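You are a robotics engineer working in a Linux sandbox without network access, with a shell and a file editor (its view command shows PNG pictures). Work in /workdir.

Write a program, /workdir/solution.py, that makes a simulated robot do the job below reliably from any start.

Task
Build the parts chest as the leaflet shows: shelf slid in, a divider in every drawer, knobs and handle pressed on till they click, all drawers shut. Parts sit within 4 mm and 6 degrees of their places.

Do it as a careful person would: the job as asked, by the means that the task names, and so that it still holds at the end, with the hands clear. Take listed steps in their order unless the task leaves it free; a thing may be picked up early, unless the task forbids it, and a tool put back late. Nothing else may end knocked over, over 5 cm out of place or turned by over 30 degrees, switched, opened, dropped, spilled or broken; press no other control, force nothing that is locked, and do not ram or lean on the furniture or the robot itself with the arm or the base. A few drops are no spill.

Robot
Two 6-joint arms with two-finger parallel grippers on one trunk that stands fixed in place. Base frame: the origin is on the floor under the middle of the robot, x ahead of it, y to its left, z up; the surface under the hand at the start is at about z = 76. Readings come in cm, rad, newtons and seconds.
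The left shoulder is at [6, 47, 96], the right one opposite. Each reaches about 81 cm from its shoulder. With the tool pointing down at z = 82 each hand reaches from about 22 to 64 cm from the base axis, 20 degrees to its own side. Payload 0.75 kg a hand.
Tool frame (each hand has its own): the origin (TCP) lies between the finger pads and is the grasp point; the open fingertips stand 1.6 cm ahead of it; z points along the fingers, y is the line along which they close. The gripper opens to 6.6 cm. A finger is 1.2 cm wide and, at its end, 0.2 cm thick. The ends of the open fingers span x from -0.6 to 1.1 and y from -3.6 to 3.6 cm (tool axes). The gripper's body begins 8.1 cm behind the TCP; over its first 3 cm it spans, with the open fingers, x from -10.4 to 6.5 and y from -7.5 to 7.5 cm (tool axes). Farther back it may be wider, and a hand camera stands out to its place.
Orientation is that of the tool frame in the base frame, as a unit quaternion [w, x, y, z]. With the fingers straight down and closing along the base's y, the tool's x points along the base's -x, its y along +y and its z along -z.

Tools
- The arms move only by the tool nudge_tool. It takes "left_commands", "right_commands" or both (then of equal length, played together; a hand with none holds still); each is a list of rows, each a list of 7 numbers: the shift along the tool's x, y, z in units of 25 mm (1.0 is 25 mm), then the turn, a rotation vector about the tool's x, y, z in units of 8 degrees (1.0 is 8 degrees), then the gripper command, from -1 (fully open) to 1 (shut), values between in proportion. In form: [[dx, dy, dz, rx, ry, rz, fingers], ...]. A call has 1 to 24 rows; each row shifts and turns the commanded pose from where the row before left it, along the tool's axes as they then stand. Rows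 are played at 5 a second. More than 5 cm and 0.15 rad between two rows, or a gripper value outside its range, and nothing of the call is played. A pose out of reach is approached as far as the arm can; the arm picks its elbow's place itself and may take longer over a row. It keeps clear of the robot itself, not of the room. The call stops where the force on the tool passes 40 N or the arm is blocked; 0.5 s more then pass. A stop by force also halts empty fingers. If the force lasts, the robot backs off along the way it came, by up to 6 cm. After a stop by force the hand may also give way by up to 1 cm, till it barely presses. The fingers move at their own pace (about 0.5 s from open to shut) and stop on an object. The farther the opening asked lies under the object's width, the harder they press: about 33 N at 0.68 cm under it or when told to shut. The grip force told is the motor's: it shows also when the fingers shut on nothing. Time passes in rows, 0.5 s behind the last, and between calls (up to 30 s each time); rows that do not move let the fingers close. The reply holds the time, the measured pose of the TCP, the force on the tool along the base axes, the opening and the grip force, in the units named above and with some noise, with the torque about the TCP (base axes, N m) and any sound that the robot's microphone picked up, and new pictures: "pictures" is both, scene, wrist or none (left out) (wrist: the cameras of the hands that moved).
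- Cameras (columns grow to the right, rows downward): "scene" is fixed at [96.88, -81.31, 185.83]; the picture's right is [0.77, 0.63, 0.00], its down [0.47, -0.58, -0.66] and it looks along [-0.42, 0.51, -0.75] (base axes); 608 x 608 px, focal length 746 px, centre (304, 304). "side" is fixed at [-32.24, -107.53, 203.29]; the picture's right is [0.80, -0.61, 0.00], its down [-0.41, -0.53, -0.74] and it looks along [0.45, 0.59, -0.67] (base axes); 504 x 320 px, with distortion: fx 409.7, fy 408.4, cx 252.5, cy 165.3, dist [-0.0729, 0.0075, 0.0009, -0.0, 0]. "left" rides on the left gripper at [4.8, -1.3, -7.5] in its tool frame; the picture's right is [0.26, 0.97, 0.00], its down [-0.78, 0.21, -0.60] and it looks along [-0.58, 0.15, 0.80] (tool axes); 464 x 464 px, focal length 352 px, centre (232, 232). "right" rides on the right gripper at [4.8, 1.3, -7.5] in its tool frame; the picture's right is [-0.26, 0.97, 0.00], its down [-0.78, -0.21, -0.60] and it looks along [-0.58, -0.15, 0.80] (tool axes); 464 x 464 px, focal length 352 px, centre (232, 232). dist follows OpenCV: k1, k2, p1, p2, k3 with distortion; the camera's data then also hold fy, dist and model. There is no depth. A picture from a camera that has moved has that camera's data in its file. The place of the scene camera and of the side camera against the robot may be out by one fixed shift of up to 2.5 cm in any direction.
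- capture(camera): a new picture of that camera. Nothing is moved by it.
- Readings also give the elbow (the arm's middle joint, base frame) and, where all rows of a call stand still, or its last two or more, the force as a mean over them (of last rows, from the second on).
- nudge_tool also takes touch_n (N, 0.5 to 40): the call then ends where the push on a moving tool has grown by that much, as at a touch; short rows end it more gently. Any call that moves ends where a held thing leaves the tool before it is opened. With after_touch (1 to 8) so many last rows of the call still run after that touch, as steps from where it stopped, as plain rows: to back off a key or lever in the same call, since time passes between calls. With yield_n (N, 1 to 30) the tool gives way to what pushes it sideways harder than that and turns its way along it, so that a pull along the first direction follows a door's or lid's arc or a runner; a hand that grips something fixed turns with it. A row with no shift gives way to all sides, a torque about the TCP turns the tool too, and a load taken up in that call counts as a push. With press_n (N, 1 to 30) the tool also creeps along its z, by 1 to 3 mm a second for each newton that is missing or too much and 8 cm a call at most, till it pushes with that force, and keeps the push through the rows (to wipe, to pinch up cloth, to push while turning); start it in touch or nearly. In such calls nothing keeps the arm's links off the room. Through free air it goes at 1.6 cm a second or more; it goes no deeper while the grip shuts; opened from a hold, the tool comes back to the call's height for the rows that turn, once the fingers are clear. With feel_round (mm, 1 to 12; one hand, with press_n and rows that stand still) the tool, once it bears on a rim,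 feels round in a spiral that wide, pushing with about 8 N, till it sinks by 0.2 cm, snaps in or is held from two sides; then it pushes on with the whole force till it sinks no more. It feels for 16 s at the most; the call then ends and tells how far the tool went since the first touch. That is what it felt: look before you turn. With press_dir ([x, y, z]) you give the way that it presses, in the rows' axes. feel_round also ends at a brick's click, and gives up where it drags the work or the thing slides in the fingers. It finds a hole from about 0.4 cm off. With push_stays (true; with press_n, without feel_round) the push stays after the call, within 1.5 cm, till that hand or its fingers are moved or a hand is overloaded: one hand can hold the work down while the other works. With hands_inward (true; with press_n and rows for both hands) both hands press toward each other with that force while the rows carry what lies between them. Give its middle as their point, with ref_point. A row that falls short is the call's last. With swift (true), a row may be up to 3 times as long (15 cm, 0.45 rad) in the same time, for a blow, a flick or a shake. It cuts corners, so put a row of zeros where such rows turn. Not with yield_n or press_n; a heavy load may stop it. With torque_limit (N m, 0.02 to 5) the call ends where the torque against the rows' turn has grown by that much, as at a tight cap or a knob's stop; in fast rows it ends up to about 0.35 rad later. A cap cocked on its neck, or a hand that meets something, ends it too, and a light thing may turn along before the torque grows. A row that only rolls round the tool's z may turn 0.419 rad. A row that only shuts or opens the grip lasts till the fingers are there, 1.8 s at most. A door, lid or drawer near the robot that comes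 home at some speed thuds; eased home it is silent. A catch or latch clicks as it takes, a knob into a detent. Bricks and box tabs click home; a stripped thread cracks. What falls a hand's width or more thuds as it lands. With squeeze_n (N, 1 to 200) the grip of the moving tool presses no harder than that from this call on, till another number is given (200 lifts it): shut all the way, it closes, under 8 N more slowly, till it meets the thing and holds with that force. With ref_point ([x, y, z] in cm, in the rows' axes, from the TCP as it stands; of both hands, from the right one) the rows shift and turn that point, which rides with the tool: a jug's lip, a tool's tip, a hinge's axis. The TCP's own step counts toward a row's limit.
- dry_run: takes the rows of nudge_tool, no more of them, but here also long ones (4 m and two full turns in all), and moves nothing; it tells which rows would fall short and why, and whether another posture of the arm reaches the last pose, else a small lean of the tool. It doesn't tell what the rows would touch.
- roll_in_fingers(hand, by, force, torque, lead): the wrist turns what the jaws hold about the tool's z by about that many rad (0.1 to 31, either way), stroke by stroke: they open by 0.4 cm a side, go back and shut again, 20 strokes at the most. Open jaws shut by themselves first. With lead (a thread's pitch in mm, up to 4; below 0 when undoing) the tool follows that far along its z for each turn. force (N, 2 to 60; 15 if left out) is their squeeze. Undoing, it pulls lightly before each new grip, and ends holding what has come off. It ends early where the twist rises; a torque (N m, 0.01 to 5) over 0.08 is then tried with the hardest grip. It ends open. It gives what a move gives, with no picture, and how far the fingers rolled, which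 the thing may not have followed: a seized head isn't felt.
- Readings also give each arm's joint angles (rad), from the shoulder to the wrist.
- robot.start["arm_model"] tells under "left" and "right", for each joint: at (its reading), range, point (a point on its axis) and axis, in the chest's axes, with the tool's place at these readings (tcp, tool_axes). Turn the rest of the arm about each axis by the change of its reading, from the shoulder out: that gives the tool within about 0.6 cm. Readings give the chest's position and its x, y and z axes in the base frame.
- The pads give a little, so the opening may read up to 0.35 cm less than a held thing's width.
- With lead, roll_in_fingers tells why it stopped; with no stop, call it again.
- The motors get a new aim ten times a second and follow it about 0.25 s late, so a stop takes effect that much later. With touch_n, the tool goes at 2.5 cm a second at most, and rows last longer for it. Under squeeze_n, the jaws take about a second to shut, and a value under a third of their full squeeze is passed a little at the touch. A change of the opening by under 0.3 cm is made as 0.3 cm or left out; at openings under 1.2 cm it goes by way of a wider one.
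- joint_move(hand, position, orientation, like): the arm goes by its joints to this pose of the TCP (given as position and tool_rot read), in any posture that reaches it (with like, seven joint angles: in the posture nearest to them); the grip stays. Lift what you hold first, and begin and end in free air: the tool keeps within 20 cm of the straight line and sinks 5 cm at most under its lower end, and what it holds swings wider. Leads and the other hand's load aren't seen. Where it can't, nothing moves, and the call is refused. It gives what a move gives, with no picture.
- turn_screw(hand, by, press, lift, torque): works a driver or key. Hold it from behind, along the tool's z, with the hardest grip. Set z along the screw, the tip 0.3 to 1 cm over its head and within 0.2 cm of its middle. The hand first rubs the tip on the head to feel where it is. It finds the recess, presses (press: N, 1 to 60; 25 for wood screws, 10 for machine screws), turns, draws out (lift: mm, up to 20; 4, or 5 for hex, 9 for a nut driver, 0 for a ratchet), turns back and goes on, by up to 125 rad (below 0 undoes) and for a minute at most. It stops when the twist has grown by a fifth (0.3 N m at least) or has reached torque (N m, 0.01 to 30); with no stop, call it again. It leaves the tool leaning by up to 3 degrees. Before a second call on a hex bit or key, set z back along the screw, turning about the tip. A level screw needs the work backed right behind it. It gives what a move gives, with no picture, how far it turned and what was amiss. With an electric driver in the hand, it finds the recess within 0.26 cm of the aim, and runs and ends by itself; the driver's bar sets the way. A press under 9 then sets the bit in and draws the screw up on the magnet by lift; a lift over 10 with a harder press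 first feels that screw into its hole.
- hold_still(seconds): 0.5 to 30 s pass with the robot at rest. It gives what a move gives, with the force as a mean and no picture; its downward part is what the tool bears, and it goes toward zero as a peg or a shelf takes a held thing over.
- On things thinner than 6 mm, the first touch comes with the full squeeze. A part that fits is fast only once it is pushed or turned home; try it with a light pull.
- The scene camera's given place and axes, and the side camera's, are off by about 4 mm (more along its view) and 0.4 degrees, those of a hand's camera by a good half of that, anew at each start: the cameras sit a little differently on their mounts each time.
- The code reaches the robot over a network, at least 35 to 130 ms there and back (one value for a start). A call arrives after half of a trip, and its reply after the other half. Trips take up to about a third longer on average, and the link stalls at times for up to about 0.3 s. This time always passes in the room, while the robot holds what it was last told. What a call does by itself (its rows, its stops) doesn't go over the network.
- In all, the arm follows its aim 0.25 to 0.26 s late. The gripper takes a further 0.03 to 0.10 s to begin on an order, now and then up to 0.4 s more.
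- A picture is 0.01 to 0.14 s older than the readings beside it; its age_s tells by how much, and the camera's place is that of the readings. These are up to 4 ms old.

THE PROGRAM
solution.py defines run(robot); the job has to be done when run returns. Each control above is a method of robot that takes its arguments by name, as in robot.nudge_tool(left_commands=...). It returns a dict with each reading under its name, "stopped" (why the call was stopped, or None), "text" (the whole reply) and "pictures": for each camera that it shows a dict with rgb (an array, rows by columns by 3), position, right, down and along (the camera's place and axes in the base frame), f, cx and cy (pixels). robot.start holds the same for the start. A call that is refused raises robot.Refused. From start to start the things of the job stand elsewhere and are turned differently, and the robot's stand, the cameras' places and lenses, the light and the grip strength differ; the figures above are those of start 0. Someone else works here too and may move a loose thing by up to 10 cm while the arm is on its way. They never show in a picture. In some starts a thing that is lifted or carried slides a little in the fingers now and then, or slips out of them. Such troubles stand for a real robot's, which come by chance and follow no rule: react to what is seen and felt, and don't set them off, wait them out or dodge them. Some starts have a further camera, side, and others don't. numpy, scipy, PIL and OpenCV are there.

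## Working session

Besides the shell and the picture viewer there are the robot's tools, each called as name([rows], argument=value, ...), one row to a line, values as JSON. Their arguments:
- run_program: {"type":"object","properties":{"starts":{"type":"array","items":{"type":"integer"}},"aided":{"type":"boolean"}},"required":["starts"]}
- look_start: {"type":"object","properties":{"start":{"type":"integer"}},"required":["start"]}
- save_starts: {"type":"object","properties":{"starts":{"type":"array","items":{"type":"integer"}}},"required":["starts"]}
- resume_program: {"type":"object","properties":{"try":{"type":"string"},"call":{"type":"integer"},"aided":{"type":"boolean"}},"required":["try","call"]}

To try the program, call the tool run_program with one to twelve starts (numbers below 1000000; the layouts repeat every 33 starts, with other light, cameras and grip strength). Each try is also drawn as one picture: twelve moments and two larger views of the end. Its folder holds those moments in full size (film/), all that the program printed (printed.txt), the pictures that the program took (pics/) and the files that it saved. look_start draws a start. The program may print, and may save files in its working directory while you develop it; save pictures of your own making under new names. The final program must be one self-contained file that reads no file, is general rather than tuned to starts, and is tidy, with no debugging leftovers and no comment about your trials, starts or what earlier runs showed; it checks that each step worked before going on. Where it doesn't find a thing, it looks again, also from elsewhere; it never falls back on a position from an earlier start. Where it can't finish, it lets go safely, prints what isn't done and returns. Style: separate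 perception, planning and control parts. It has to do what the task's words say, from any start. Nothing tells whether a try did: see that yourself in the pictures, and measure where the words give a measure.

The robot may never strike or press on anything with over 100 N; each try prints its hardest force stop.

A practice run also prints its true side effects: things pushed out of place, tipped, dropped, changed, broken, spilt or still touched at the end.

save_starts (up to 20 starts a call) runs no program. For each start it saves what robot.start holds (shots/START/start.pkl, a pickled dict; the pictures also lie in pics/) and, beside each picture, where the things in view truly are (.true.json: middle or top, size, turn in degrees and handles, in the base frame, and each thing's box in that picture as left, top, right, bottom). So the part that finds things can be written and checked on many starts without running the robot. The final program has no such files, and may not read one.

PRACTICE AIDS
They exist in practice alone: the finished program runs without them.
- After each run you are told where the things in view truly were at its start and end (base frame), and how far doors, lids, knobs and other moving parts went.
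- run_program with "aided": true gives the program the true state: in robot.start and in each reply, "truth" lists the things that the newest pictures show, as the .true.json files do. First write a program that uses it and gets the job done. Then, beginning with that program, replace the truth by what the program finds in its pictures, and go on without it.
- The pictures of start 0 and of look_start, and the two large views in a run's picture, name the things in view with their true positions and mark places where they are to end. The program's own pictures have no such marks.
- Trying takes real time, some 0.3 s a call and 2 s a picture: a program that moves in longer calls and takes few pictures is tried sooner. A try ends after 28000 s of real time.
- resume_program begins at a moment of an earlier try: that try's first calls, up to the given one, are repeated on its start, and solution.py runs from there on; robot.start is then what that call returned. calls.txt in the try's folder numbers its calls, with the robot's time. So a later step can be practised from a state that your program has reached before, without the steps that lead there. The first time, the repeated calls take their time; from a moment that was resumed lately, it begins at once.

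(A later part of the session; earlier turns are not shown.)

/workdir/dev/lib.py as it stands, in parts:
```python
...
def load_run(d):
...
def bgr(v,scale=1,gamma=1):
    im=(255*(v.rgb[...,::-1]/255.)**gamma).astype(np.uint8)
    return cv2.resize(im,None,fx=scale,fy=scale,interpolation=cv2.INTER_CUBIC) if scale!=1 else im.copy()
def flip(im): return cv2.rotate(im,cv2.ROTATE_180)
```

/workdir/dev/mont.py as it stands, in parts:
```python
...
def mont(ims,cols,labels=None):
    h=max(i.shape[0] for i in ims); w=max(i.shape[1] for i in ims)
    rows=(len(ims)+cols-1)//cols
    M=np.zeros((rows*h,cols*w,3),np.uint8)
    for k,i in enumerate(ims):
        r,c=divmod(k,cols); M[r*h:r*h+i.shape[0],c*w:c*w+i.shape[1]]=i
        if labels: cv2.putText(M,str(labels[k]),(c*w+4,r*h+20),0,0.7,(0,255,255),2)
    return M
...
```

```bash
cd /workdir; ls dev dev/src runs; cat runs/006_start31/log.txt
```

```text
dev:
ba.py
base0.py
build.py
cal004.pkl
crop.py
devtail.py
e1.py
fit1.py
fit2.py
kin0.py
lib.py
mont.py
plot.py
show.py
src
t.py
t_cal.py

dev/src:
00_head.py
10_geometry.py
20_kinematics.py
30_views.py
60_control.py
80_job.py

runs:
003_start0
004_start0
004_start31
004_start4
004_start9
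005_start0
005_start4
006_start31
[19] settle [1.99 0.9  1.37 1.23 0.76 0.12 0.12 0.12 0.12] sag [-4.05  1.68  6.64 12.38 -1.76 -3.67]
[28] settle [1.86 0.95 0.37 1.2  1.29 1.38 0.6  0.6  1.56] sag [-3.9   2.75 -0.35 15.89  1.   -8.92]
[37] settle [1.91 0.6  1.3  0.79 1.27 1.39 0.52 1.79 1.25] sag [ -4.14   3.55   1.94  17.07  -1.12 -12.32]
[46] settle [1.92 1.27 2.37 0.59 1.7  1.31 0.47 0.75 1.49] sag [ -3.75   1.06   6.5   18.12  -2.78 -12.54]
[55] settle [3.29 1.07 1.01 1.04 0.62 1.44 1.34 1.18 0.7 ] sag [ -3.03   0.24   5.03  14.39  -0.53 -12.13]
[64] settle [2.73 0.39 1.11 0.85 0.6  0.6  0.6  0.63 0.61] sag [ -3.04  -1.17   3.56  16.89   1.91 -10.14]
[73] settle [3.9  0.82 0.95 1.85 1.37 0.81 0.48 0.8  1.08] sag [-1.55  5.17 -0.84 15.59  0.19 -7.73]
[82] settle [4.97 2.37 0.91 1.01 0.71 0.87 1.32 1.55 0.95] sag [ -4.91   3.62   4.66  17.08  -0.62 -11.58]
[88] settle [2.46 0.5  1.27 0.43 0.5  0.28 0.28 0.28 0.28] sag [ -3.26   1.52   3.65  13.85  -1.13 -10.32]
[97] settle [1.03 1.96 1.11 0.76 1.08 1.96 0.8  0.69 0.61] sag [ -5.17   0.86   5.7   16.82  -1.73 -11.02]
[106] settle [1.43 0.46 0.67 1.17 0.93 1.09 0.99 0.77 1.04] sag [-4.    0.86  6.02 13.16 -3.69 -9.4 ]
[115] settle [2.42 0.37 0.73 0.67 0.68 1.11 0.95 0.44 0.23] sag [ -4.05   0.54   5.22  14.59  -3.12 -12.27]
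[122] the right hand cannot reach [ 52. -14.  83.]
[139] the right hand cannot reach [ 60. -24.  92.]
[178] the left hand cannot reach [47.1 32.5 82.5]
[178] the left hand cannot reach [47.2 32.7 82.7]
```

```bash
cd /workdir/dev; for f in src/*.py; do echo "#### $f"; cat $f; done
```

```text
#### src/00_head.py
"""Builds the parts chest: shelf, six dividers, six knobs, six drawers and the handle, in this order."""

import itertools
import math

import cv2
import numpy as np

cv2.setNumThreads(1)
#### src/10_geometry.py
# ---------------------------------------------------------------------------
# Geometry: poses are 4 x 4 matrices, lengths are in cm, angles in rad
# ---------------------------------------------------------------------------

X, Y, Z = np.eye(3)
DEG = math.pi / 180
TABLE_Z = 76.0


def rotation(vector):
    return cv2.Rodrigues(np.asarray(vector, float))[0]


def rotation_vector(matrix):
    axis = 0.5 * np.array([matrix[2, 1] - matrix[1, 2], matrix[0, 2] - matrix[2, 0],
                           matrix[1, 0] - matrix[0, 1]])
    sine, cosine = np.linalg.norm(axis), 0.5 * (np.trace(matrix) - 1)
    if cosine < -0.99:
        return cv2.Rodrigues(np.ascontiguousarray(matrix))[0].ravel()
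    return axis * (math.atan2(sine, cosine) / sine if sine > 1e-9 else 1.0)


def quaternion_matrix(q):
    w, x, y, z = np.asarray(q, float) / np.linalg.norm(q)
    return np.array([[1 - 2 * (y * y + z * z), 2 * (x * y - w * z), 2 * (x * z + w * y)],
                     [2 * (x * y + w * z), 1 - 2 * (x * x + z * z), 2 * (y * z - w * x)],
                     [2 * (x * z - w * y), 2 * (y * z + w * x), 1 - 2 * (x * x + y * y)]])


def rot_x(angle):
    c, s = math.cos(angle), math.sin(angle)
    return np.array([[1.0, 0, 0], [0, c, -s], [0, s, c]])


def rot_y(angle):
    c, s = math.cos(angle), math.sin(angle)
    return np.array([[c, 0, s], [0, 1.0, 0], [-s, 0, c]])


def rot_z(angle):
    c, s = math.cos(angle), math.sin(angle)
    return np.array([[c, -s, 0], [s, c, 0], [0, 0, 1.0]])


def pose(position=(0, 0, 0), axes=None):
    result = np.eye(4)
    result[:3, 3] = position
    if axes is not None:
        result[:3, :3] = axes
    return result


def flat_pose(x, y, yaw, z=TABLE_Z):
    return pose((x, y, z), rot_z(yaw))


def inverse(frame):
    return pose(-frame[:3, :3].T @ frame[:3, 3], frame[:3, :3].T)


def apply(frame, points):
    return np.asarray(points, float) @ frame[:3, :3].T + frame[:3, 3]


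def shifted(frame, offset):
    return pose(frame[:3, 3] + offset, frame[:3, :3])


def nudged(frame, twist):
    """The frame shifted and turned about its own origin, both along the outer axes."""
    return pose(frame[:3, 3] + twist[:3], rotation(twist[3:]) @ frame[:3, :3])


def difference(start, end):
    """The twist for which nudged(start, twist) is end."""
    return np.r_[end[:3, 3] - start[:3, 3], rotation_vector(end[:3, :3] @ start[:3, :3].T)]


def blend(start, end, share):
    return nudged(start, share * difference(start, end))


def yaw_of(frame):
    return math.atan2(frame[1, 0], frame[0, 0])


def wrap(angle):
    return (angle + math.pi) % (2 * math.pi) - math.pi


def unit(vector):
    return np.asarray(vector, float) / np.linalg.norm(vector)


def cross(a, b):
    return np.stack([a[..., 1] * b[..., 2] - a[..., 2] * b[..., 1],
                     a[..., 2] * b[..., 0] - a[..., 0] * b[..., 2],
                     a[..., 0] * b[..., 1] - a[..., 1] * b[..., 0]], -1)


def tool_axes(yaw=0.0, pitch=0.0, lean=0.0):
    """Fingers down, the camera looking toward yaw; pitch swings them that way, lean to its left."""
    return rot_z(yaw) @ rot_x(lean) @ rot_y(-pitch) @ np.diag([-1.0, 1.0, -1.0])
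#### src/20_kinematics.py
# ---------------------------------------------------------------------------
# Kinematics
# ---------------------------------------------------------------------------

SIDES = ("left", "right")
UPPER_ARM = np.array([5.955, 0.0, 30.0])
FOREARM = 30.0
HAND_LENGTH = 19.98
JOINT_LOW = np.array([-3.0, -1.75, 0.36, -2.98, -1.78, -2.98])
JOINT_HIGH = np.array([3.0, 1.19, 3.0, 2.98, 2.14, 2.98])


class Arm:
    """One arm's chain, with the joint offsets and the camera mount that calibration finds."""

    def __init__(self, side, start):
        self.side = side
        self.sign = 1.0 if side == "left" else -1.0
        shoulder = np.array(start["arm_model"][side]["point"][1], float)
        self.shoulder = np.round(shoulder + start["chest position"], 1)
        self.joint_signs = np.array([-self.sign, 1, 1, -self.sign, 1, -self.sign])
        along = unit([-0.577, 0.1527 * self.sign, 0.8024])
        right = unit(np.cross(along, Z) * self.sign) * self.sign
        self.nominal_mount = pose((4.77, -1.26 * self.sign, -7.505),
                                  np.c_[right, np.cross(along, right), along])
        self.set_calibration(np.zeros(12))

    def set_calibration(self, values):
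        self.calibration = np.array(values, float)
        self.offsets = self.calibration[:6]
        self.mount = nudged(self.nominal_mount, self.calibration[6:])

    def chain(self, q):
        """The tool's pose, the joints' axes and a point on each axis."""
        base = rot_z(q[0])
        elbow = self.shoulder + base @ rot_y(q[1]) @ UPPER_ARM
        forearm = base @ rot_y(q[1] + q[2])
        wrist = elbow + forearm[:, 2] * FOREARM
        rolled = forearm @ rot_z(q[3])
        hand = rolled @ rot_y(q[4])
        axes = np.array([Z, base[:, 1], base[:, 1], forearm[:, 2], rolled[:, 1], hand[:, 2]])
        points = np.array([self.shoulder, self.shoulder, elbow, wrist, wrist, wrist])
        return pose(wrist + hand[:, 2] * HAND_LENGTH, hand @ rot_z(q[5])), axes, points

    def forward(self, q):
        return self.chain(q)[0]

    def jacobian(self, q, point=None):
        tool, axes, points = self.chain(q)
        point = tool[:3, 3] if point is None else point
        return np.vstack([cross(axes, point - points).T, axes.T])

    def solve(self, tool, near=None):
        """Joint angles for a pose with the wrist bent downward, or as it is in near; else None."""
        wrist = tool[:3, 3] - HAND_LENGTH * tool[:3, 2] - self.shoulder
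        radius, upper = math.hypot(wrist[0], wrist[1]), math.hypot(UPPER_ARM[0], UPPER_ARM[2])
        cosine = (radius ** 2 + wrist[2] ** 2 - upper ** 2 - FOREARM ** 2) / (2 * upper * FOREARM)
        if abs(cosine) > 1:
            return None
        bend, crank = math.acos(cosine), math.atan2(UPPER_ARM[0], UPPER_ARM[2])
        q0 = math.atan2(wrist[1], wrist[0])
        q1 = (math.atan2(radius, wrist[2]) - crank
              - math.atan2(FOREARM * math.sin(bend), upper + FOREARM * math.cos(bend)))
        rest = (rot_z(q0) @ rot_y(q1 + bend + crank)).T @ tool[:3, :3]
        q = np.array([q0, q1, bend + crank, math.atan2(rest[1, 2], rest[0, 2]),
                      math.acos(min(1.0, max(-1.0, rest[2, 2]))), math.atan2(rest[2, 1], -rest[2, 0])])
        if near is not None and abs(wrap(q[3] - near[3])) > math.pi / 2:
            q[3:] = wrap(q[3] + math.pi), -q[4], wrap(q[5] + math.pi)
        return q

    def within_limits(self, q, margin=0.0):
        motors = q - self.offsets
        return bool(np.all(motors > JOINT_LOW + margin) and np.all(motors < JOINT_HIGH - margin))

    def reach(self, tool, margin=0.04):
        """Joint angles for a pose that the arm can take with some room to spare, else None."""
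        q = self.solve(tool)
        if q is None or not self.within_limits(q, margin) or q[4] < 0.12 or abs(q[3]) > 2.2:
            return None
        return q

    def motor_angles(self, reply):
        """The joint readings, sharpened with the finer readings of the tool and the elbow."""
        q = np.array(reply[self.side + "_joint angles"], float)[[0, 1, 3, 4, 5, 6]] * self.joint_signs
        tool, axes, points = self.chain(q)
        told = pose(reply[self.side + "_position"], quaternion_matrix(reply[self.side + "_tool_rot"]))
        elbow = np.zeros((3, 6))
        elbow[:, :2] = cross(axes[:2], points[2] - points[:2]).T
        rows = np.vstack([self.jacobian(q), elbow, np.eye(6)])
        misses = np.r_[difference(tool, told), reply[self.side + "_elbow"] - points[2], np.zeros(6)]
        weights = 1 / np.repeat([0.01, 0.001, 0.02, 0.0006, 0.0006], 3)
        return q + np.linalg.lstsq(rows * weights[:, None], misses * weights, rcond=None)[0]
#### src/30_views.py
# ---------------------------------------------------------------------------
# Perception: pictures and self-calibration
# ---------------------------------------------------------------------------


class View:
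    """One picture with its camera; a hand's picture follows that arm's calibration."""

    def __init__(self, picture, arm=None, motors=None, opening=None):
        self.rgb = picture["rgb"]
        self.focal = picture["f"]
        self.centre = np.array([picture["cx"], picture["cy"]]) - 0.5
        self.arm, self.motors, self.opening = arm, motors, opening
        if arm is None:
            u, _, v = np.linalg.svd(np.c_[picture["right"], picture["down"], picture["along"]])
            self.camera = pose(picture["position"], u @ v)
        self.update()

    def update(self):
        if self.arm is not None:
            self.tool = self.arm.forward(self.motors + self.arm.offsets)
            self.camera = self.tool @ self.arm.mount

    def project(self, points):
        """Pixels and depths of points in the base frame."""
        local = (np.asarray(points, float) - self.camera[:3, 3]) @ self.camera[:3, :3]
        depth = local[..., 2]
        return local[..., :2] / np.maximum(depth, 1e-3)[..., None] * self.focal + self.centre, depth

    def rays(self, pixels):
        flat = (np.asarray(pixels, float) - self.centre) / self.focal
        return flat @ self.camera[:3, :2].T + self.camera[:3, 2]

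    def on_level(self, pixels, z):
        rays = self.rays(pixels)
        return self.camera[:3, 3] + rays * ((z - self.camera[2, 3]) / np.minimum(rays[..., 2:], -1e-3))

    def level_homography(self, corner, cell, z):
        """From the cells of a level grid (columns along x, rows along y) to pixels."""
        lens = np.array([[self.focal, 0, self.centre[0]], [0, self.focal, self.centre[1]], [0, 0, 1]])
        origin = np.array([corner[0], corner[1], z]) - self.camera[:3, 3]
        return lens @ self.camera[:3, :3].T @ np.c_[X * cell, Y * cell, origin]


def warp(image, homography, size):
    return cv2.warpPerspective(image, homography, size, flags=cv2.INTER_LINEAR | cv2.WARP_INVERSE_MAP)


def bench_features(view, cell=0.1, size=520):
    """Pixels, places and descriptors of the specks on the bench, found in a view from straight above."""
    middle = view.on_level(view.centre, TABLE_Z)[:2]
    corner = middle - cell * size / 2
    corner[0] = max(corner[0], 35.0)
    homography = view.level_homography(corner, cell, TABLE_Z)
    grey = cv2.cvtColor(view.rgb, cv2.COLOR_RGB2GRAY)
    top = warp(grey, homography, (size, size))
    mask = cv2.erode((top > 0.4 * np.percentile(grey, 80)).astype(np.uint8), np.ones((9, 9), np.uint8))
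    keys, descriptors = cv2.SIFT_create(900, contrastThreshold=0.008).detectAndCompute(top, mask)
    if descriptors is None:
        return np.zeros((0, 2)), np.zeros((0, 2)), np.zeros((0, 128), np.float32)
    cells = np.array([key.pt for key in keys]) - 0.25
    places = corner + cells * cell
    near = np.linalg.norm(places - view.camera[:2, 3], axis=1) < 1.7 * (view.camera[2, 3] - TABLE_Z)
    return cv2.perspectiveTransform(cells[None], homography)[0][near], places[near], descriptors[near]


def match_features(first, second, reach=7.0):
    """Indices of the features that two views share on one plane."""
    (_, places_a, a), (_, places_b, b) = first, second
    if min(len(a), len(b)) < 12:
        return None
    keep_a = np.flatnonzero(np.all((places_a > places_b.min(0) - 3) & (places_a < places_b.max(0) + 3), 1))
    keep_b = np.flatnonzero(np.all((places_b > places_a.min(0) - 3) & (places_b < places_a.max(0) + 3), 1))
    if min(len(keep_a), len(keep_b)) < 30:
        return None
    pairs = np.array([(keep_a[best.queryIdx], keep_b[best.trainIdx])
                      for best, other in cv2.BFMatcher().knnMatch(a[keep_a], b[keep_b], 2)
                      if best.distance < 0.8 * other.distance], int).reshape(-1, 2)
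    pairs = pairs[np.linalg.norm(places_a[pairs[:, 0]] - places_b[pairs[:, 1]], axis=1) < reach]
    if len(pairs) < 10:
        return None
    _, agree = cv2.findHomography(places_a[pairs[:, 0]], places_b[pairs[:, 1]], cv2.RANSAC, 0.2)
    return pairs[agree.ravel() > 0] if agree is not None and agree.sum() >= 10 else None


def bench_point_slopes(view, pixels):
    """Where pixels meet the bench, how that moves with the arm's calibration, and how far off it is."""
    eye = view.camera[:3, 3]
    points = view.on_level(pixels, TABLE_Z)
    rays = points - eye
    twists = np.zeros((6, 12))
    twists[:, :6] = view.arm.jacobian(view.motors + view.arm.offsets, eye)
    twists[:3, 6:9] = twists[3:, 9:] = view.tool[:3, :3]
    moves = twists[:3].T + cross(twists[3:].T[None], rays[:, None])
    slopes = moves[..., :2] - moves[..., 2:] * (rays[:, :2] / rays[:, 2:])[:, None]
    return points[:, :2], slopes.transpose(0, 2, 1), np.sum(rays ** 2, 1) / -rays[:, 2]


def calibrate(arms, views):
    """Finds both arms' joint offsets and camera mounts so that their views of the bench agree.

    Returns the typical disagreement that is left, in cm, and the number of agreeing points.
    """
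    features = [bench_features(view) for view in views]
    links = []
    for i, j in itertools.combinations(range(len(views)), 2):
        pairs = match_features(features[i], features[j])
        if pairs is not None:
            links.append((i, j, features[i][0][pairs[:, 0]], features[j][0][pairs[:, 1]]))
    if not links:
        return math.inf, 0
    spread = np.tile(np.r_[np.array([1.5, 0.6, 0.8, 3, 3, 4]) * DEG, [0.25] * 3, [0.2 * DEG] * 3], 2)
    values = np.concatenate([arms[side].calibration for side in SIDES])
    for step in range(16):
        normal, pull, gaps = np.diag(spread ** -2.0), -values / spread ** 2, []
        for i, j, pixels_i, pixels_j in links:
            rows, miss, distance = np.zeros((len(pixels_i), 2, 24)), 0.0, 0.0
            for view, pixels, sign in ((views[i], pixels_i, 1), (views[j], pixels_j, -1)):
                points, slopes, far = bench_point_slopes(view, pixels)
                first = 12 * SIDES.index(view.arm.side)
                rows[:, :, first:first + 12] += sign * slopes
                miss, distance = miss + sign * points, distance + far
            gap = np.linalg.norm(miss, axis=1)
            noise = max(0.001, 0.04 * 0.6 ** step) * distance
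            weights = np.repeat(1 / (noise ** 2 + gap ** 2) / (1 + len(gap) / 25), 2)
            rows = rows.reshape(-1, 24)
            normal += rows.T @ (rows * weights[:, None])
            pull -= rows.T @ (weights * miss.ravel())
            gaps.append(gap)
        values = values + np.linalg.solve(normal, pull)
        for index, side in enumerate(SIDES):
            arms[side].set_calibration(values[12 * index:12 * index + 12])
        for view in views:
            view.update()
    gaps = np.concatenate(gaps)
    return float(np.median(gaps)), int(np.sum(gaps < 0.15))
#### src/60_control.py
# ---------------------------------------------------------------------------
# Control: one hand, steered in its true pose against friction and sag
# ---------------------------------------------------------------------------

FULL_OPENING = 6.6
FRICTION_LAG = np.array([0.0045, 0.011, 0.0035, 0.004, 0.002, 0.004])
MOVE_COST = np.array([4.0, 10.0, 4.0, 4.0, 3.0, 2.0])
MAX_ROWS = 24


class Failure(Exception):
    """A step did not work."""


class Hand:
    """Keeps track of where a hand is and where its motors aim, and moves it."""

    def __init__(self, rig, side, start):
        self.rig, self.side = rig, side
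        self.arm = Arm(side, start)
        self.read(start)
        self.aim = self.motors.copy()
        self.sag = np.zeros(6)
        self.grip = 1 - 2 * self.opening / FULL_OPENING

    def read(self, reply):
        self.motors = self.arm.motor_angles(reply)
        self.opening = reply[self.side + "_opening"]
        self.squeeze = reply[self.side + "_gripper_force"]
        self.force = np.array(reply[self.side + "_wrist_force"], float)

    @property
    def q(self):
        return self.motors + self.arm.offsets

    @property
    def tool(self):
        return self.arm.forward(self.q)

    def joints_for(self, tool, near=None):
        q = self.arm.solve(tool, self.q if near is None else near)
        if q is None or not self.arm.within_limits(q, -0.03):
            raise Failure(f"the {self.side} hand cannot reach {np.round(tool[:3, 3], 1)}")
        return q

    def rows_through(self, aims):
        """Rows that take the motors' aim through these joint angles."""
        rows, last = [], self.arm.forward(self.aim)
        for aim in aims:
            goal = self.arm.forward(aim)
            whole = difference(last, goal)
            parts = int(max(np.linalg.norm(whole[:3]) / 4.9, np.linalg.norm(whole[3:]) / 0.147)) + 1
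            for _ in range(parts):
                step = np.r_[last[:3, :3].T @ whole[:3] / 2.5, last[:3, :3].T @ whole[3:] / (8 * DEG)]
                rows.append([*map(float, step / parts), float(self.grip)])
                last = nudged(last, whole / parts)
            self.aim = aim
        return rows

    def aims_along(self, path):
        """Motor aims for a path of true joint angles: each leads its joint by what friction holds back."""
        aims, last = [], self.q
        lead = np.clip(self.aim + self.sag - self.motors, -FRICTION_LAG, FRICTION_LAG)
        for q in path:
            moving = np.abs(q - last) > 0.0007
            lead = np.where(moving, FRICTION_LAG * np.sign(q - last), 0.6 * lead)
            aims.append(q - self.arm.offsets - self.sag + lead)
            last = np.where(moving, q, last)
        self.lead = lead
        return aims

    def learn_sag(self, share):
        """Joints that were led to their place show by their miss how far they hang."""
        led = np.abs(self.lead) >= FRICTION_LAG
        self.sag += np.where(led, share, 0.0) * (self.motors - self.aim + self.lead - self.sag)

    def line(self, goal, step=4.0, start=None):
        """Joint angles along a straight way to a pose."""
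        start = self.tool if start is None else start
        whole = difference(start, goal)
        count = int(max(np.linalg.norm(whole[:3]) / step, np.linalg.norm(whole[3:]) / 0.13)) + 1
        path = [self.q]
        for index in range(count):
            path.append(self.joints_for(nudged(start, whole * (index + 1) / count), path[-1]))
        return path[1:]

    def swing(self, goal, start=None):
        """Joint angles along the joints' own straight way to other joint angles."""
        start = self.q if start is None else start
        shares = np.linspace(0, 1, 13)
        tools = [self.arm.forward(start + share * (goal - start)) for share in shares]
        steps = np.array([difference(a, b) for a, b in zip(tools, tools[1:])])
        rows = np.r_[0, np.cumsum(np.maximum(np.linalg.norm(steps[:, :3], axis=1) / 4.2,
                                             np.linalg.norm(steps[:, 3:], axis=1) / 0.13) + 1e-6)]
        marks = np.linspace(0, rows[-1], int(rows[-1]) + 2)[1:]
        return [start + share * (goal - start) for share in np.interp(marks, rows, shares)]

    def follow(self, path, rest=1, **options):
        """Moves through free air along a path of joint angles."""
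        rows = self.rows_through(self.aims_along(path))
        reply = self.rig.play({self: rows + self.still(rest)}, **options)
        if not reply["stopped"]:
            self.learn_sag(0.7)
        return reply

    def still(self, count):
        return [[0.0] * 6 + [float(self.grip)]] * count

    def settle(self, goal, within=0.1, tries=6, point=(0, 0, 0), weights=(1, 1, 1), turn=1.0 * DEG):
        """Corrects until a point of the tool is that near its place; weights are along the base axes."""
        scale = np.r_[np.array(weights) / within, [1 / turn] * 3]
        at = pose(point)
        for attempt in range(tries + 1):
            here = self.tool @ at
            miss = difference(here, goal @ at) * scale
            if np.linalg.norm(miss[:3]) < 1 and np.linalg.norm(miss[3:]) < 1:
                return True
            if attempt < tries:
                slopes = self.arm.jacobian(self.q, here[:3, 3]) * scale[:, None]
                change = np.linalg.solve(slopes.T @ slopes + np.diag((6 * MOVE_COST) ** 2), slopes.T @ miss)
                self.rig.play({self: self.rows_through(self.aims_along([self.q + change]))})
                self.learn_sag(0.5)
        return False

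    def move(self, goal, within=None, step=4.0, **options):
        reply = self.follow(self.line(goal, step), **options)
        if within and not reply["stopped"]:
            self.settle(goal, within)
        return reply

    def open_to(self, width, rest=1):
        self.grip = float(np.clip(1 - 2 * width / FULL_OPENING, -1, 1))
        return self.rig.play({self: self.still(rest)})

    def look(self):
        return self.rig.look(self)[0]


class Rig:
    """The robot with both its hands."""

    def __init__(self, robot):
        self.robot = robot
        self.hands = {side: Hand(self, side, robot.start) for side in SIDES}
        self.left, self.right = self.hands["left"], self.hands["right"]

    def play(self, rows, pictures="none", **options):
        """Plays rows of one or both hands, in as many calls as that takes, until one is stopped."""
        count = max(map(len, rows.values()))
        rows = {hand: own + hand.still(count - len(own)) for hand, own in rows.items()}
        for first in range(0, count, MAX_ROWS):
            commands = {hand.side + "_commands": own[first:first + MAX_ROWS] for hand, own in rows.items()}
            last = first + MAX_ROWS >= count
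            reply = self.robot.nudge_tool(**commands, pictures=pictures if last else "none", **options)
            for hand in self.hands.values():
                hand.read(reply)
            if reply["stopped"]:
                for hand in rows:
                    hand.aim = hand.motors - hand.sag
                break
        return reply

    def follow(self, paths, rest=1, **options):
        reply = self.play({hand: hand.rows_through(hand.aims_along(path)) + hand.still(rest)
                           for hand, path in paths.items()}, **options)
        if not reply["stopped"]:
            for hand in paths:
                hand.learn_sag(0.7)
        return reply

    def views(self, reply):
        return [View(reply["pictures"][side], hand.arm, hand.motors, hand.opening)
                for side, hand in self.hands.items() if side in reply["pictures"]]

    def look(self, *hands):
        return self.views(self.play({hand: hand.still(1) for hand in hands}, pictures="wrist"))
#### src/80_job.py
# TCP x, distance to the hand's own side, z; then yaw, pitch and lean toward the middle, in degrees
TOUR = [((38, 4, 100), (0, 0, 0)), ((45, 6, 100), (55, 15, 0)), ((48, 14, 97), (-70, -10, 22)),
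        ((40, 20, 103), (-15, -8, 0)), ((53, 26, 102), (0, 12, 0)), ((52, 32, 94), (120, -12, -25)),
        ((39, 40, 100), (5, -8, 0)), ((56, 44, 102), (-10, 5, 0)), ((52, 58, 98), (85, 5, -12)),
        ((42, 58, 100), (-20, 0, 10)), ((46, 36, 92), (-80, 0, -20))]


def tour_pose(hand, stop):
    (x, y, z), (yaw, pitch, lean) = stop
    sign = hand.arm.sign
    return pose((x, sign * y, z), tool_axes(-sign * yaw * DEG, pitch * DEG, -sign * lean * DEG))


def survey(rig):
    views = []
    for stops in zip(TOUR, TOUR[6:] + TOUR[:6]):
        paths = {hand: hand.swing(hand.joints_for(tour_pose(hand, stop)))
                 for hand, stop in zip((rig.right, rig.left), stops)}
        views += rig.views(rig.follow(paths, rest=3, pictures="wrist"))
    print("calibration", calibrate({side: hand.arm for side, hand in rig.hands.items()}, views))
    return views
```

```bash
cd /workdir/dev; for f in build.py devtail.py e1.py lib.py show.py crop.py mont.py; do echo "#### $f"; cat $f; done
```

```text
#### build.py
import glob,sys
def source():
    return '\n\n'.join(open(f).read() for f in sorted(glob.glob('/workdir/dev/src/*.py')))
if __name__=='__main__':
    s=source()
    for t in sys.argv[1:]: s+='\n\n'+open('/workdir/dev/'+t).read()
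    open('/workdir/solution.py','w').write(s)
    compile(s,'solution.py','exec')
#### devtail.py
import pickle, time
np.set_printoptions(precision=2, suppress=True, linewidth=200)
CALLS = []
class Spy:
    """logs all calls (without pixels, which the run folder keeps)"""
    def __init__(s, robot): s.r = robot; s.start = robot.start; s.Refused = robot.Refused; s.last = robot.start
    def __getattr__(s, name):
        f = getattr(s.r, name)
        def call(**kw):
            rep = f(**kw); s.last = rep
            CALLS.append((name, kw, {k: v for k, v in rep.items() if k != 'pictures'}))
            return rep
        return call
LOGF = open('log.txt', 'w', buffering=1)
def log(*a): print(f'[{len(CALLS)}]', *a, file=LOGF)
SAVED = {}
def keep(tag, views):
    for v in (views if isinstance(views, list) else [views]):
        SAVED.setdefault(tag, []).append(dict(png=cv2.imencode('.png', v.rgb)[1], side=v.arm.side if v.arm else None, motors=v.motors, opening=v.opening, camera=v.camera, f=v.focal, call=len(CALLS)))
def dump(rig):
    pickle.dump(dict(calls=CALLS, saved=SAVED, cal={s: h.arm.calibration for s, h in rig.hands.items()}), open('dump.pkl', 'wb'))
def truth(rig, name):
    return [t for t in rig.robot.last.get('truth', []) if name in t['name']]
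def go(hand, p, yaw=0, pitch=0, lean=0, **kw):
    return hand.move(pose(p, tool_axes(yaw * DEG, pitch * DEG, lean * DEG)), **kw)
def run(robot):
    rig = Rig(Spy(robot))
    try: experiment(rig)
    except Exception:
        import traceback; log(traceback.format_exc()); print(traceback.format_exc()[-600:])
    finally: dump(rig)
#### e1.py
def experiment(rig):
    L, R = rig.left, rig.right
    keep('tour', survey(rig))
    rng = np.random.default_rng(0)
    go(L, (38, 30, 102)); go(R, (48, -25, 95))
    for i in range(12):
        goal = pose(np.array([48, -25, 92]) + rng.normal(size=3) * 1.5, tool_axes(0, .2))
        R.move(goal); errs = [np.linalg.norm(difference(R.tool, goal)[:3])]
        for k in range(8):
            R.settle(goal, .03, 1); errs.append(np.linalg.norm(difference(R.tool, goal)[:3]))
        log('settle', np.array(errs) * 10, 'sag', R.sag * 1e3)
    def shots(tag, h, poses):
        for p, a in poses:
            try:
                go(h, p, *a, within=.3); keep(tag, h.look())
            except Failure as e: log(e)
    # start 31
    shots('divider', R, [((52, -17, 85), (0, 0)), ((52, -17.2, 83), (20, 10)), ((52, -13, 83), (-75, 0)), ((52, -14, 83), (-90, 20)),((52, -16, 90), (0, 0))])
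    shots('shelf', R, [((59, -24, 88), (0, 0)), ((59, -29, 83), (0, 10)), ((60, -19, 83), (0, 10)), ((60, -30, 84), (75, 15)), ((60, -24, 92), (0, 0))])
    shots('knob', R, [((61, -41, 90), (0, 0)), ((61, -41, 79.5), (14, 0)), ((61, -41, 79), (100, 0)), ((61, -41, 79), (-76, 0)), ((61, -41, 80), (-76, 30)), ((58, -36, 92), (0, 0))])
    shots('handle', R, [((50, -10, 92), (30, 10)), ((52, -4, 86), (60, 15)), ((50, -5, 82), (0, 15, 15)), ((50, -5, 92), (30, 15)), ((36, -30, 100), (0, 0))])
    shots('drawer', L, [((46, 32.4, 88), (0, 0)), ((46.5, 32.4, 83), (0, 0)), ((45.5, 32.4, 82.5), (0, -15)), ((47, 32.4, 82.5), (90, 0)), ((47, 32.4, 82.5), (-90, 0)),((47, 33, 83), (-90, -15)),
                        ((42, 32.4, 83), (0, 20)), ((38, 32.4, 82), (0, 30)), ((39, 32.4, 78), (0, 40)), ((36, 32.4, 88), (0, 20))])
    shots('case', L, [((40, 10, 92), (0, 20)), ((48, 10, 86), (0, 30)), ((44, 10, 82), (0, 45)), ((51, 13, 84), (10, 35)), ((51, 6, 84), (-25, 35)), ((45, 10, 93), (0, 20)), ((55, 12, 92), (0, 15)), ((58, 13, 89.5), (0, 15)), ((56, 13, 89.5), (-30, 30)), ((50, 12, 97), (0, 15))])
#### lib.py
import os
os.environ.setdefault('OPENBLAS_NUM_THREADS','1')
import glob,pickle,time,sys,json
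for _f in sorted(glob.glob('/workdir/dev/src/*.py')): exec(compile(open(_f).read(),_f,'exec'))
from mont import mont
np.set_printoptions(precision=2,suppress=True,linewidth=200)
def start_of(s): return pickle.load(open(f'/workdir/shots/{s%33}/start.pkl','rb'))
def log_views(d,arms):
    V=[]
    for l in pickle.load(open(d+'/log.pkl','rb')):
        c=l['side']; rep=l['rep']
        if c in rep['pictures']: V.append(View(rep['pictures'][c],arms[c],arms[c].motor_angles(rep),rep[c+'_opening']))
    return V
def load_run(d):
    D=pickle.load(open(d+'/dump.pkl','rb')); s=int(d.rstrip('/').split('start')[-1])
    arms={k:Arm(k,start_of(s)) for k in SIDES}
    for k in arms: arms[k].set_calibration(D['cal'][k])
    V={}
    for tag,L in D['saved'].items():
        V[tag]=[]
        for e in L:
            rgb=cv2.imdecode(e['png'],1); pic=dict(rgb=rgb,f=e['f'],cx=rgb.shape[1]/2,cy=rgb.shape[0]/2)
            if e['side']: v=View(pic,arms[e['side']],e['motors'],e['opening'])
            else:
                C=e['camera']; v=View(dict(pic,right=C[:3,0],down=C[:3,1],along=C[:3,2],position=C[:3,3]))
            v.call=e['call']; V[tag].append(v)
    return D,arms,V
def bgr(v,scale=1,gamma=1):
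    im=(255*(v.rgb[...,::-1]/255.)**gamma).astype(np.uint8)
    return cv2.resize(im,None,fx=scale,fy=scale,interpolation=cv2.INTER_CUBIC) if scale!=1 else im.copy()
def flip(im): return cv2.rotate(im,cv2.ROTATE_180)
#### show.py
import sys,cv2,glob,numpy as np
sys.path.insert(0,'/workdir/dev')
from mont import mont
# usage: show.py rundir out cols scale names...
d,out,cols,sc=sys.argv[1],sys.argv[2],int(sys.argv[3]),float(sys.argv[4])
ims=[];lab=[]
for n in sys.argv[5:]:
    for f in sorted(glob.glob(f'{d}/pics/{n}*.png')):
        im=cv2.imread(f)
        if 'left' in f or 'right' in f: im=cv2.rotate(im,cv2.ROTATE_180)
        im=cv2.resize(im,(int(464*sc),int(464*sc)),interpolation=cv2.INTER_CUBIC)
        ims.append(im); lab.append(f.split('/')[-1][:-4])
cv2.imwrite(out,mont(ims,cols,lab))
#### crop.py
import sys, cv2
def crop(src,out,x0=0,y0=0,x1=None,y1=None,s=3,rot=0):
    im=cv2.imread(src)
    im=im[y0:y1,x0:x1]
    im=cv2.resize(im,None,fx=s,fy=s,interpolation=cv2.INTER_CUBIC)
    if rot: im=cv2.rotate(im,cv2.ROTATE_180)
    cv2.imwrite(out,im)
if __name__=='__main__':
    a=sys.argv
    crop(a[1],a[2],*[int(v) for v in a[3:7]],s=float(a[7]),rot=len(a)>8)
#### mont.py
import cv2, numpy as np, sys
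def mont(ims,cols,labels=None):
    h=max(i.shape[0] for i in ims); w=max(i.shape[1] for i in ims)
    rows=(len(ims)+cols-1)//cols
    M=np.zeros((rows*h,cols*w,3),np.uint8)
    for k,i in enumerate(ims):
        r,c=divmod(k,cols); M[r*h:r*h+i.shape[0],c*w:c*w+i.shape[1]]=i
        if labels: cv2.putText(M,str(labels[k]),(c*w+4,r*h+20),0,0.7,(0,255,255),2)
    return M
if __name__=='__main__':
    for j,rg in enumerate([range(1,10),range(10,19),range(19,28),range(28,33)]):
        ims=[cv2.imread(f'shots/{s}/pics/000_scene.png') for s in rg]
        cv2.imwrite(f'v/m{j}.png',mont(ims,3,list(rg)))
```

```bash
cd /workdir/dev; cat > t.py <<'E'
from lib import *
D,arms,V=load_run('/workdir/runs/006_start31')
for t in V: print(t,len(V[t]))
ims=[flip(bgr(v,1)) for t in ('divider','shelf','knob') for v in V[t]]
cv2.imwrite('../v/a.png',mont(ims,4,[f'{t}{i}' for t in ('divider','shelf','knob') for i in range(len(V[t]))]))
T=('handle','drawer')
cv2.imwrite('../v/b.png',mont([flip(bgr(v,1)) for t in T for v in V[t]],4,[f'{t}{i}' for t in T for i in range(len(V[t]))]))
T=('case',)
cv2.imwrite('../v/c.png',mont([flip(bgr(v,1)) for t in T for v in V[t]],4,[f'{t}{i}' for t in T for i in range(len(V[t]))]))
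E
python3 t.py
```

```text
tour 22
divider 4
shelf 4
knob 6
handle 5
drawer 8
case 10
```

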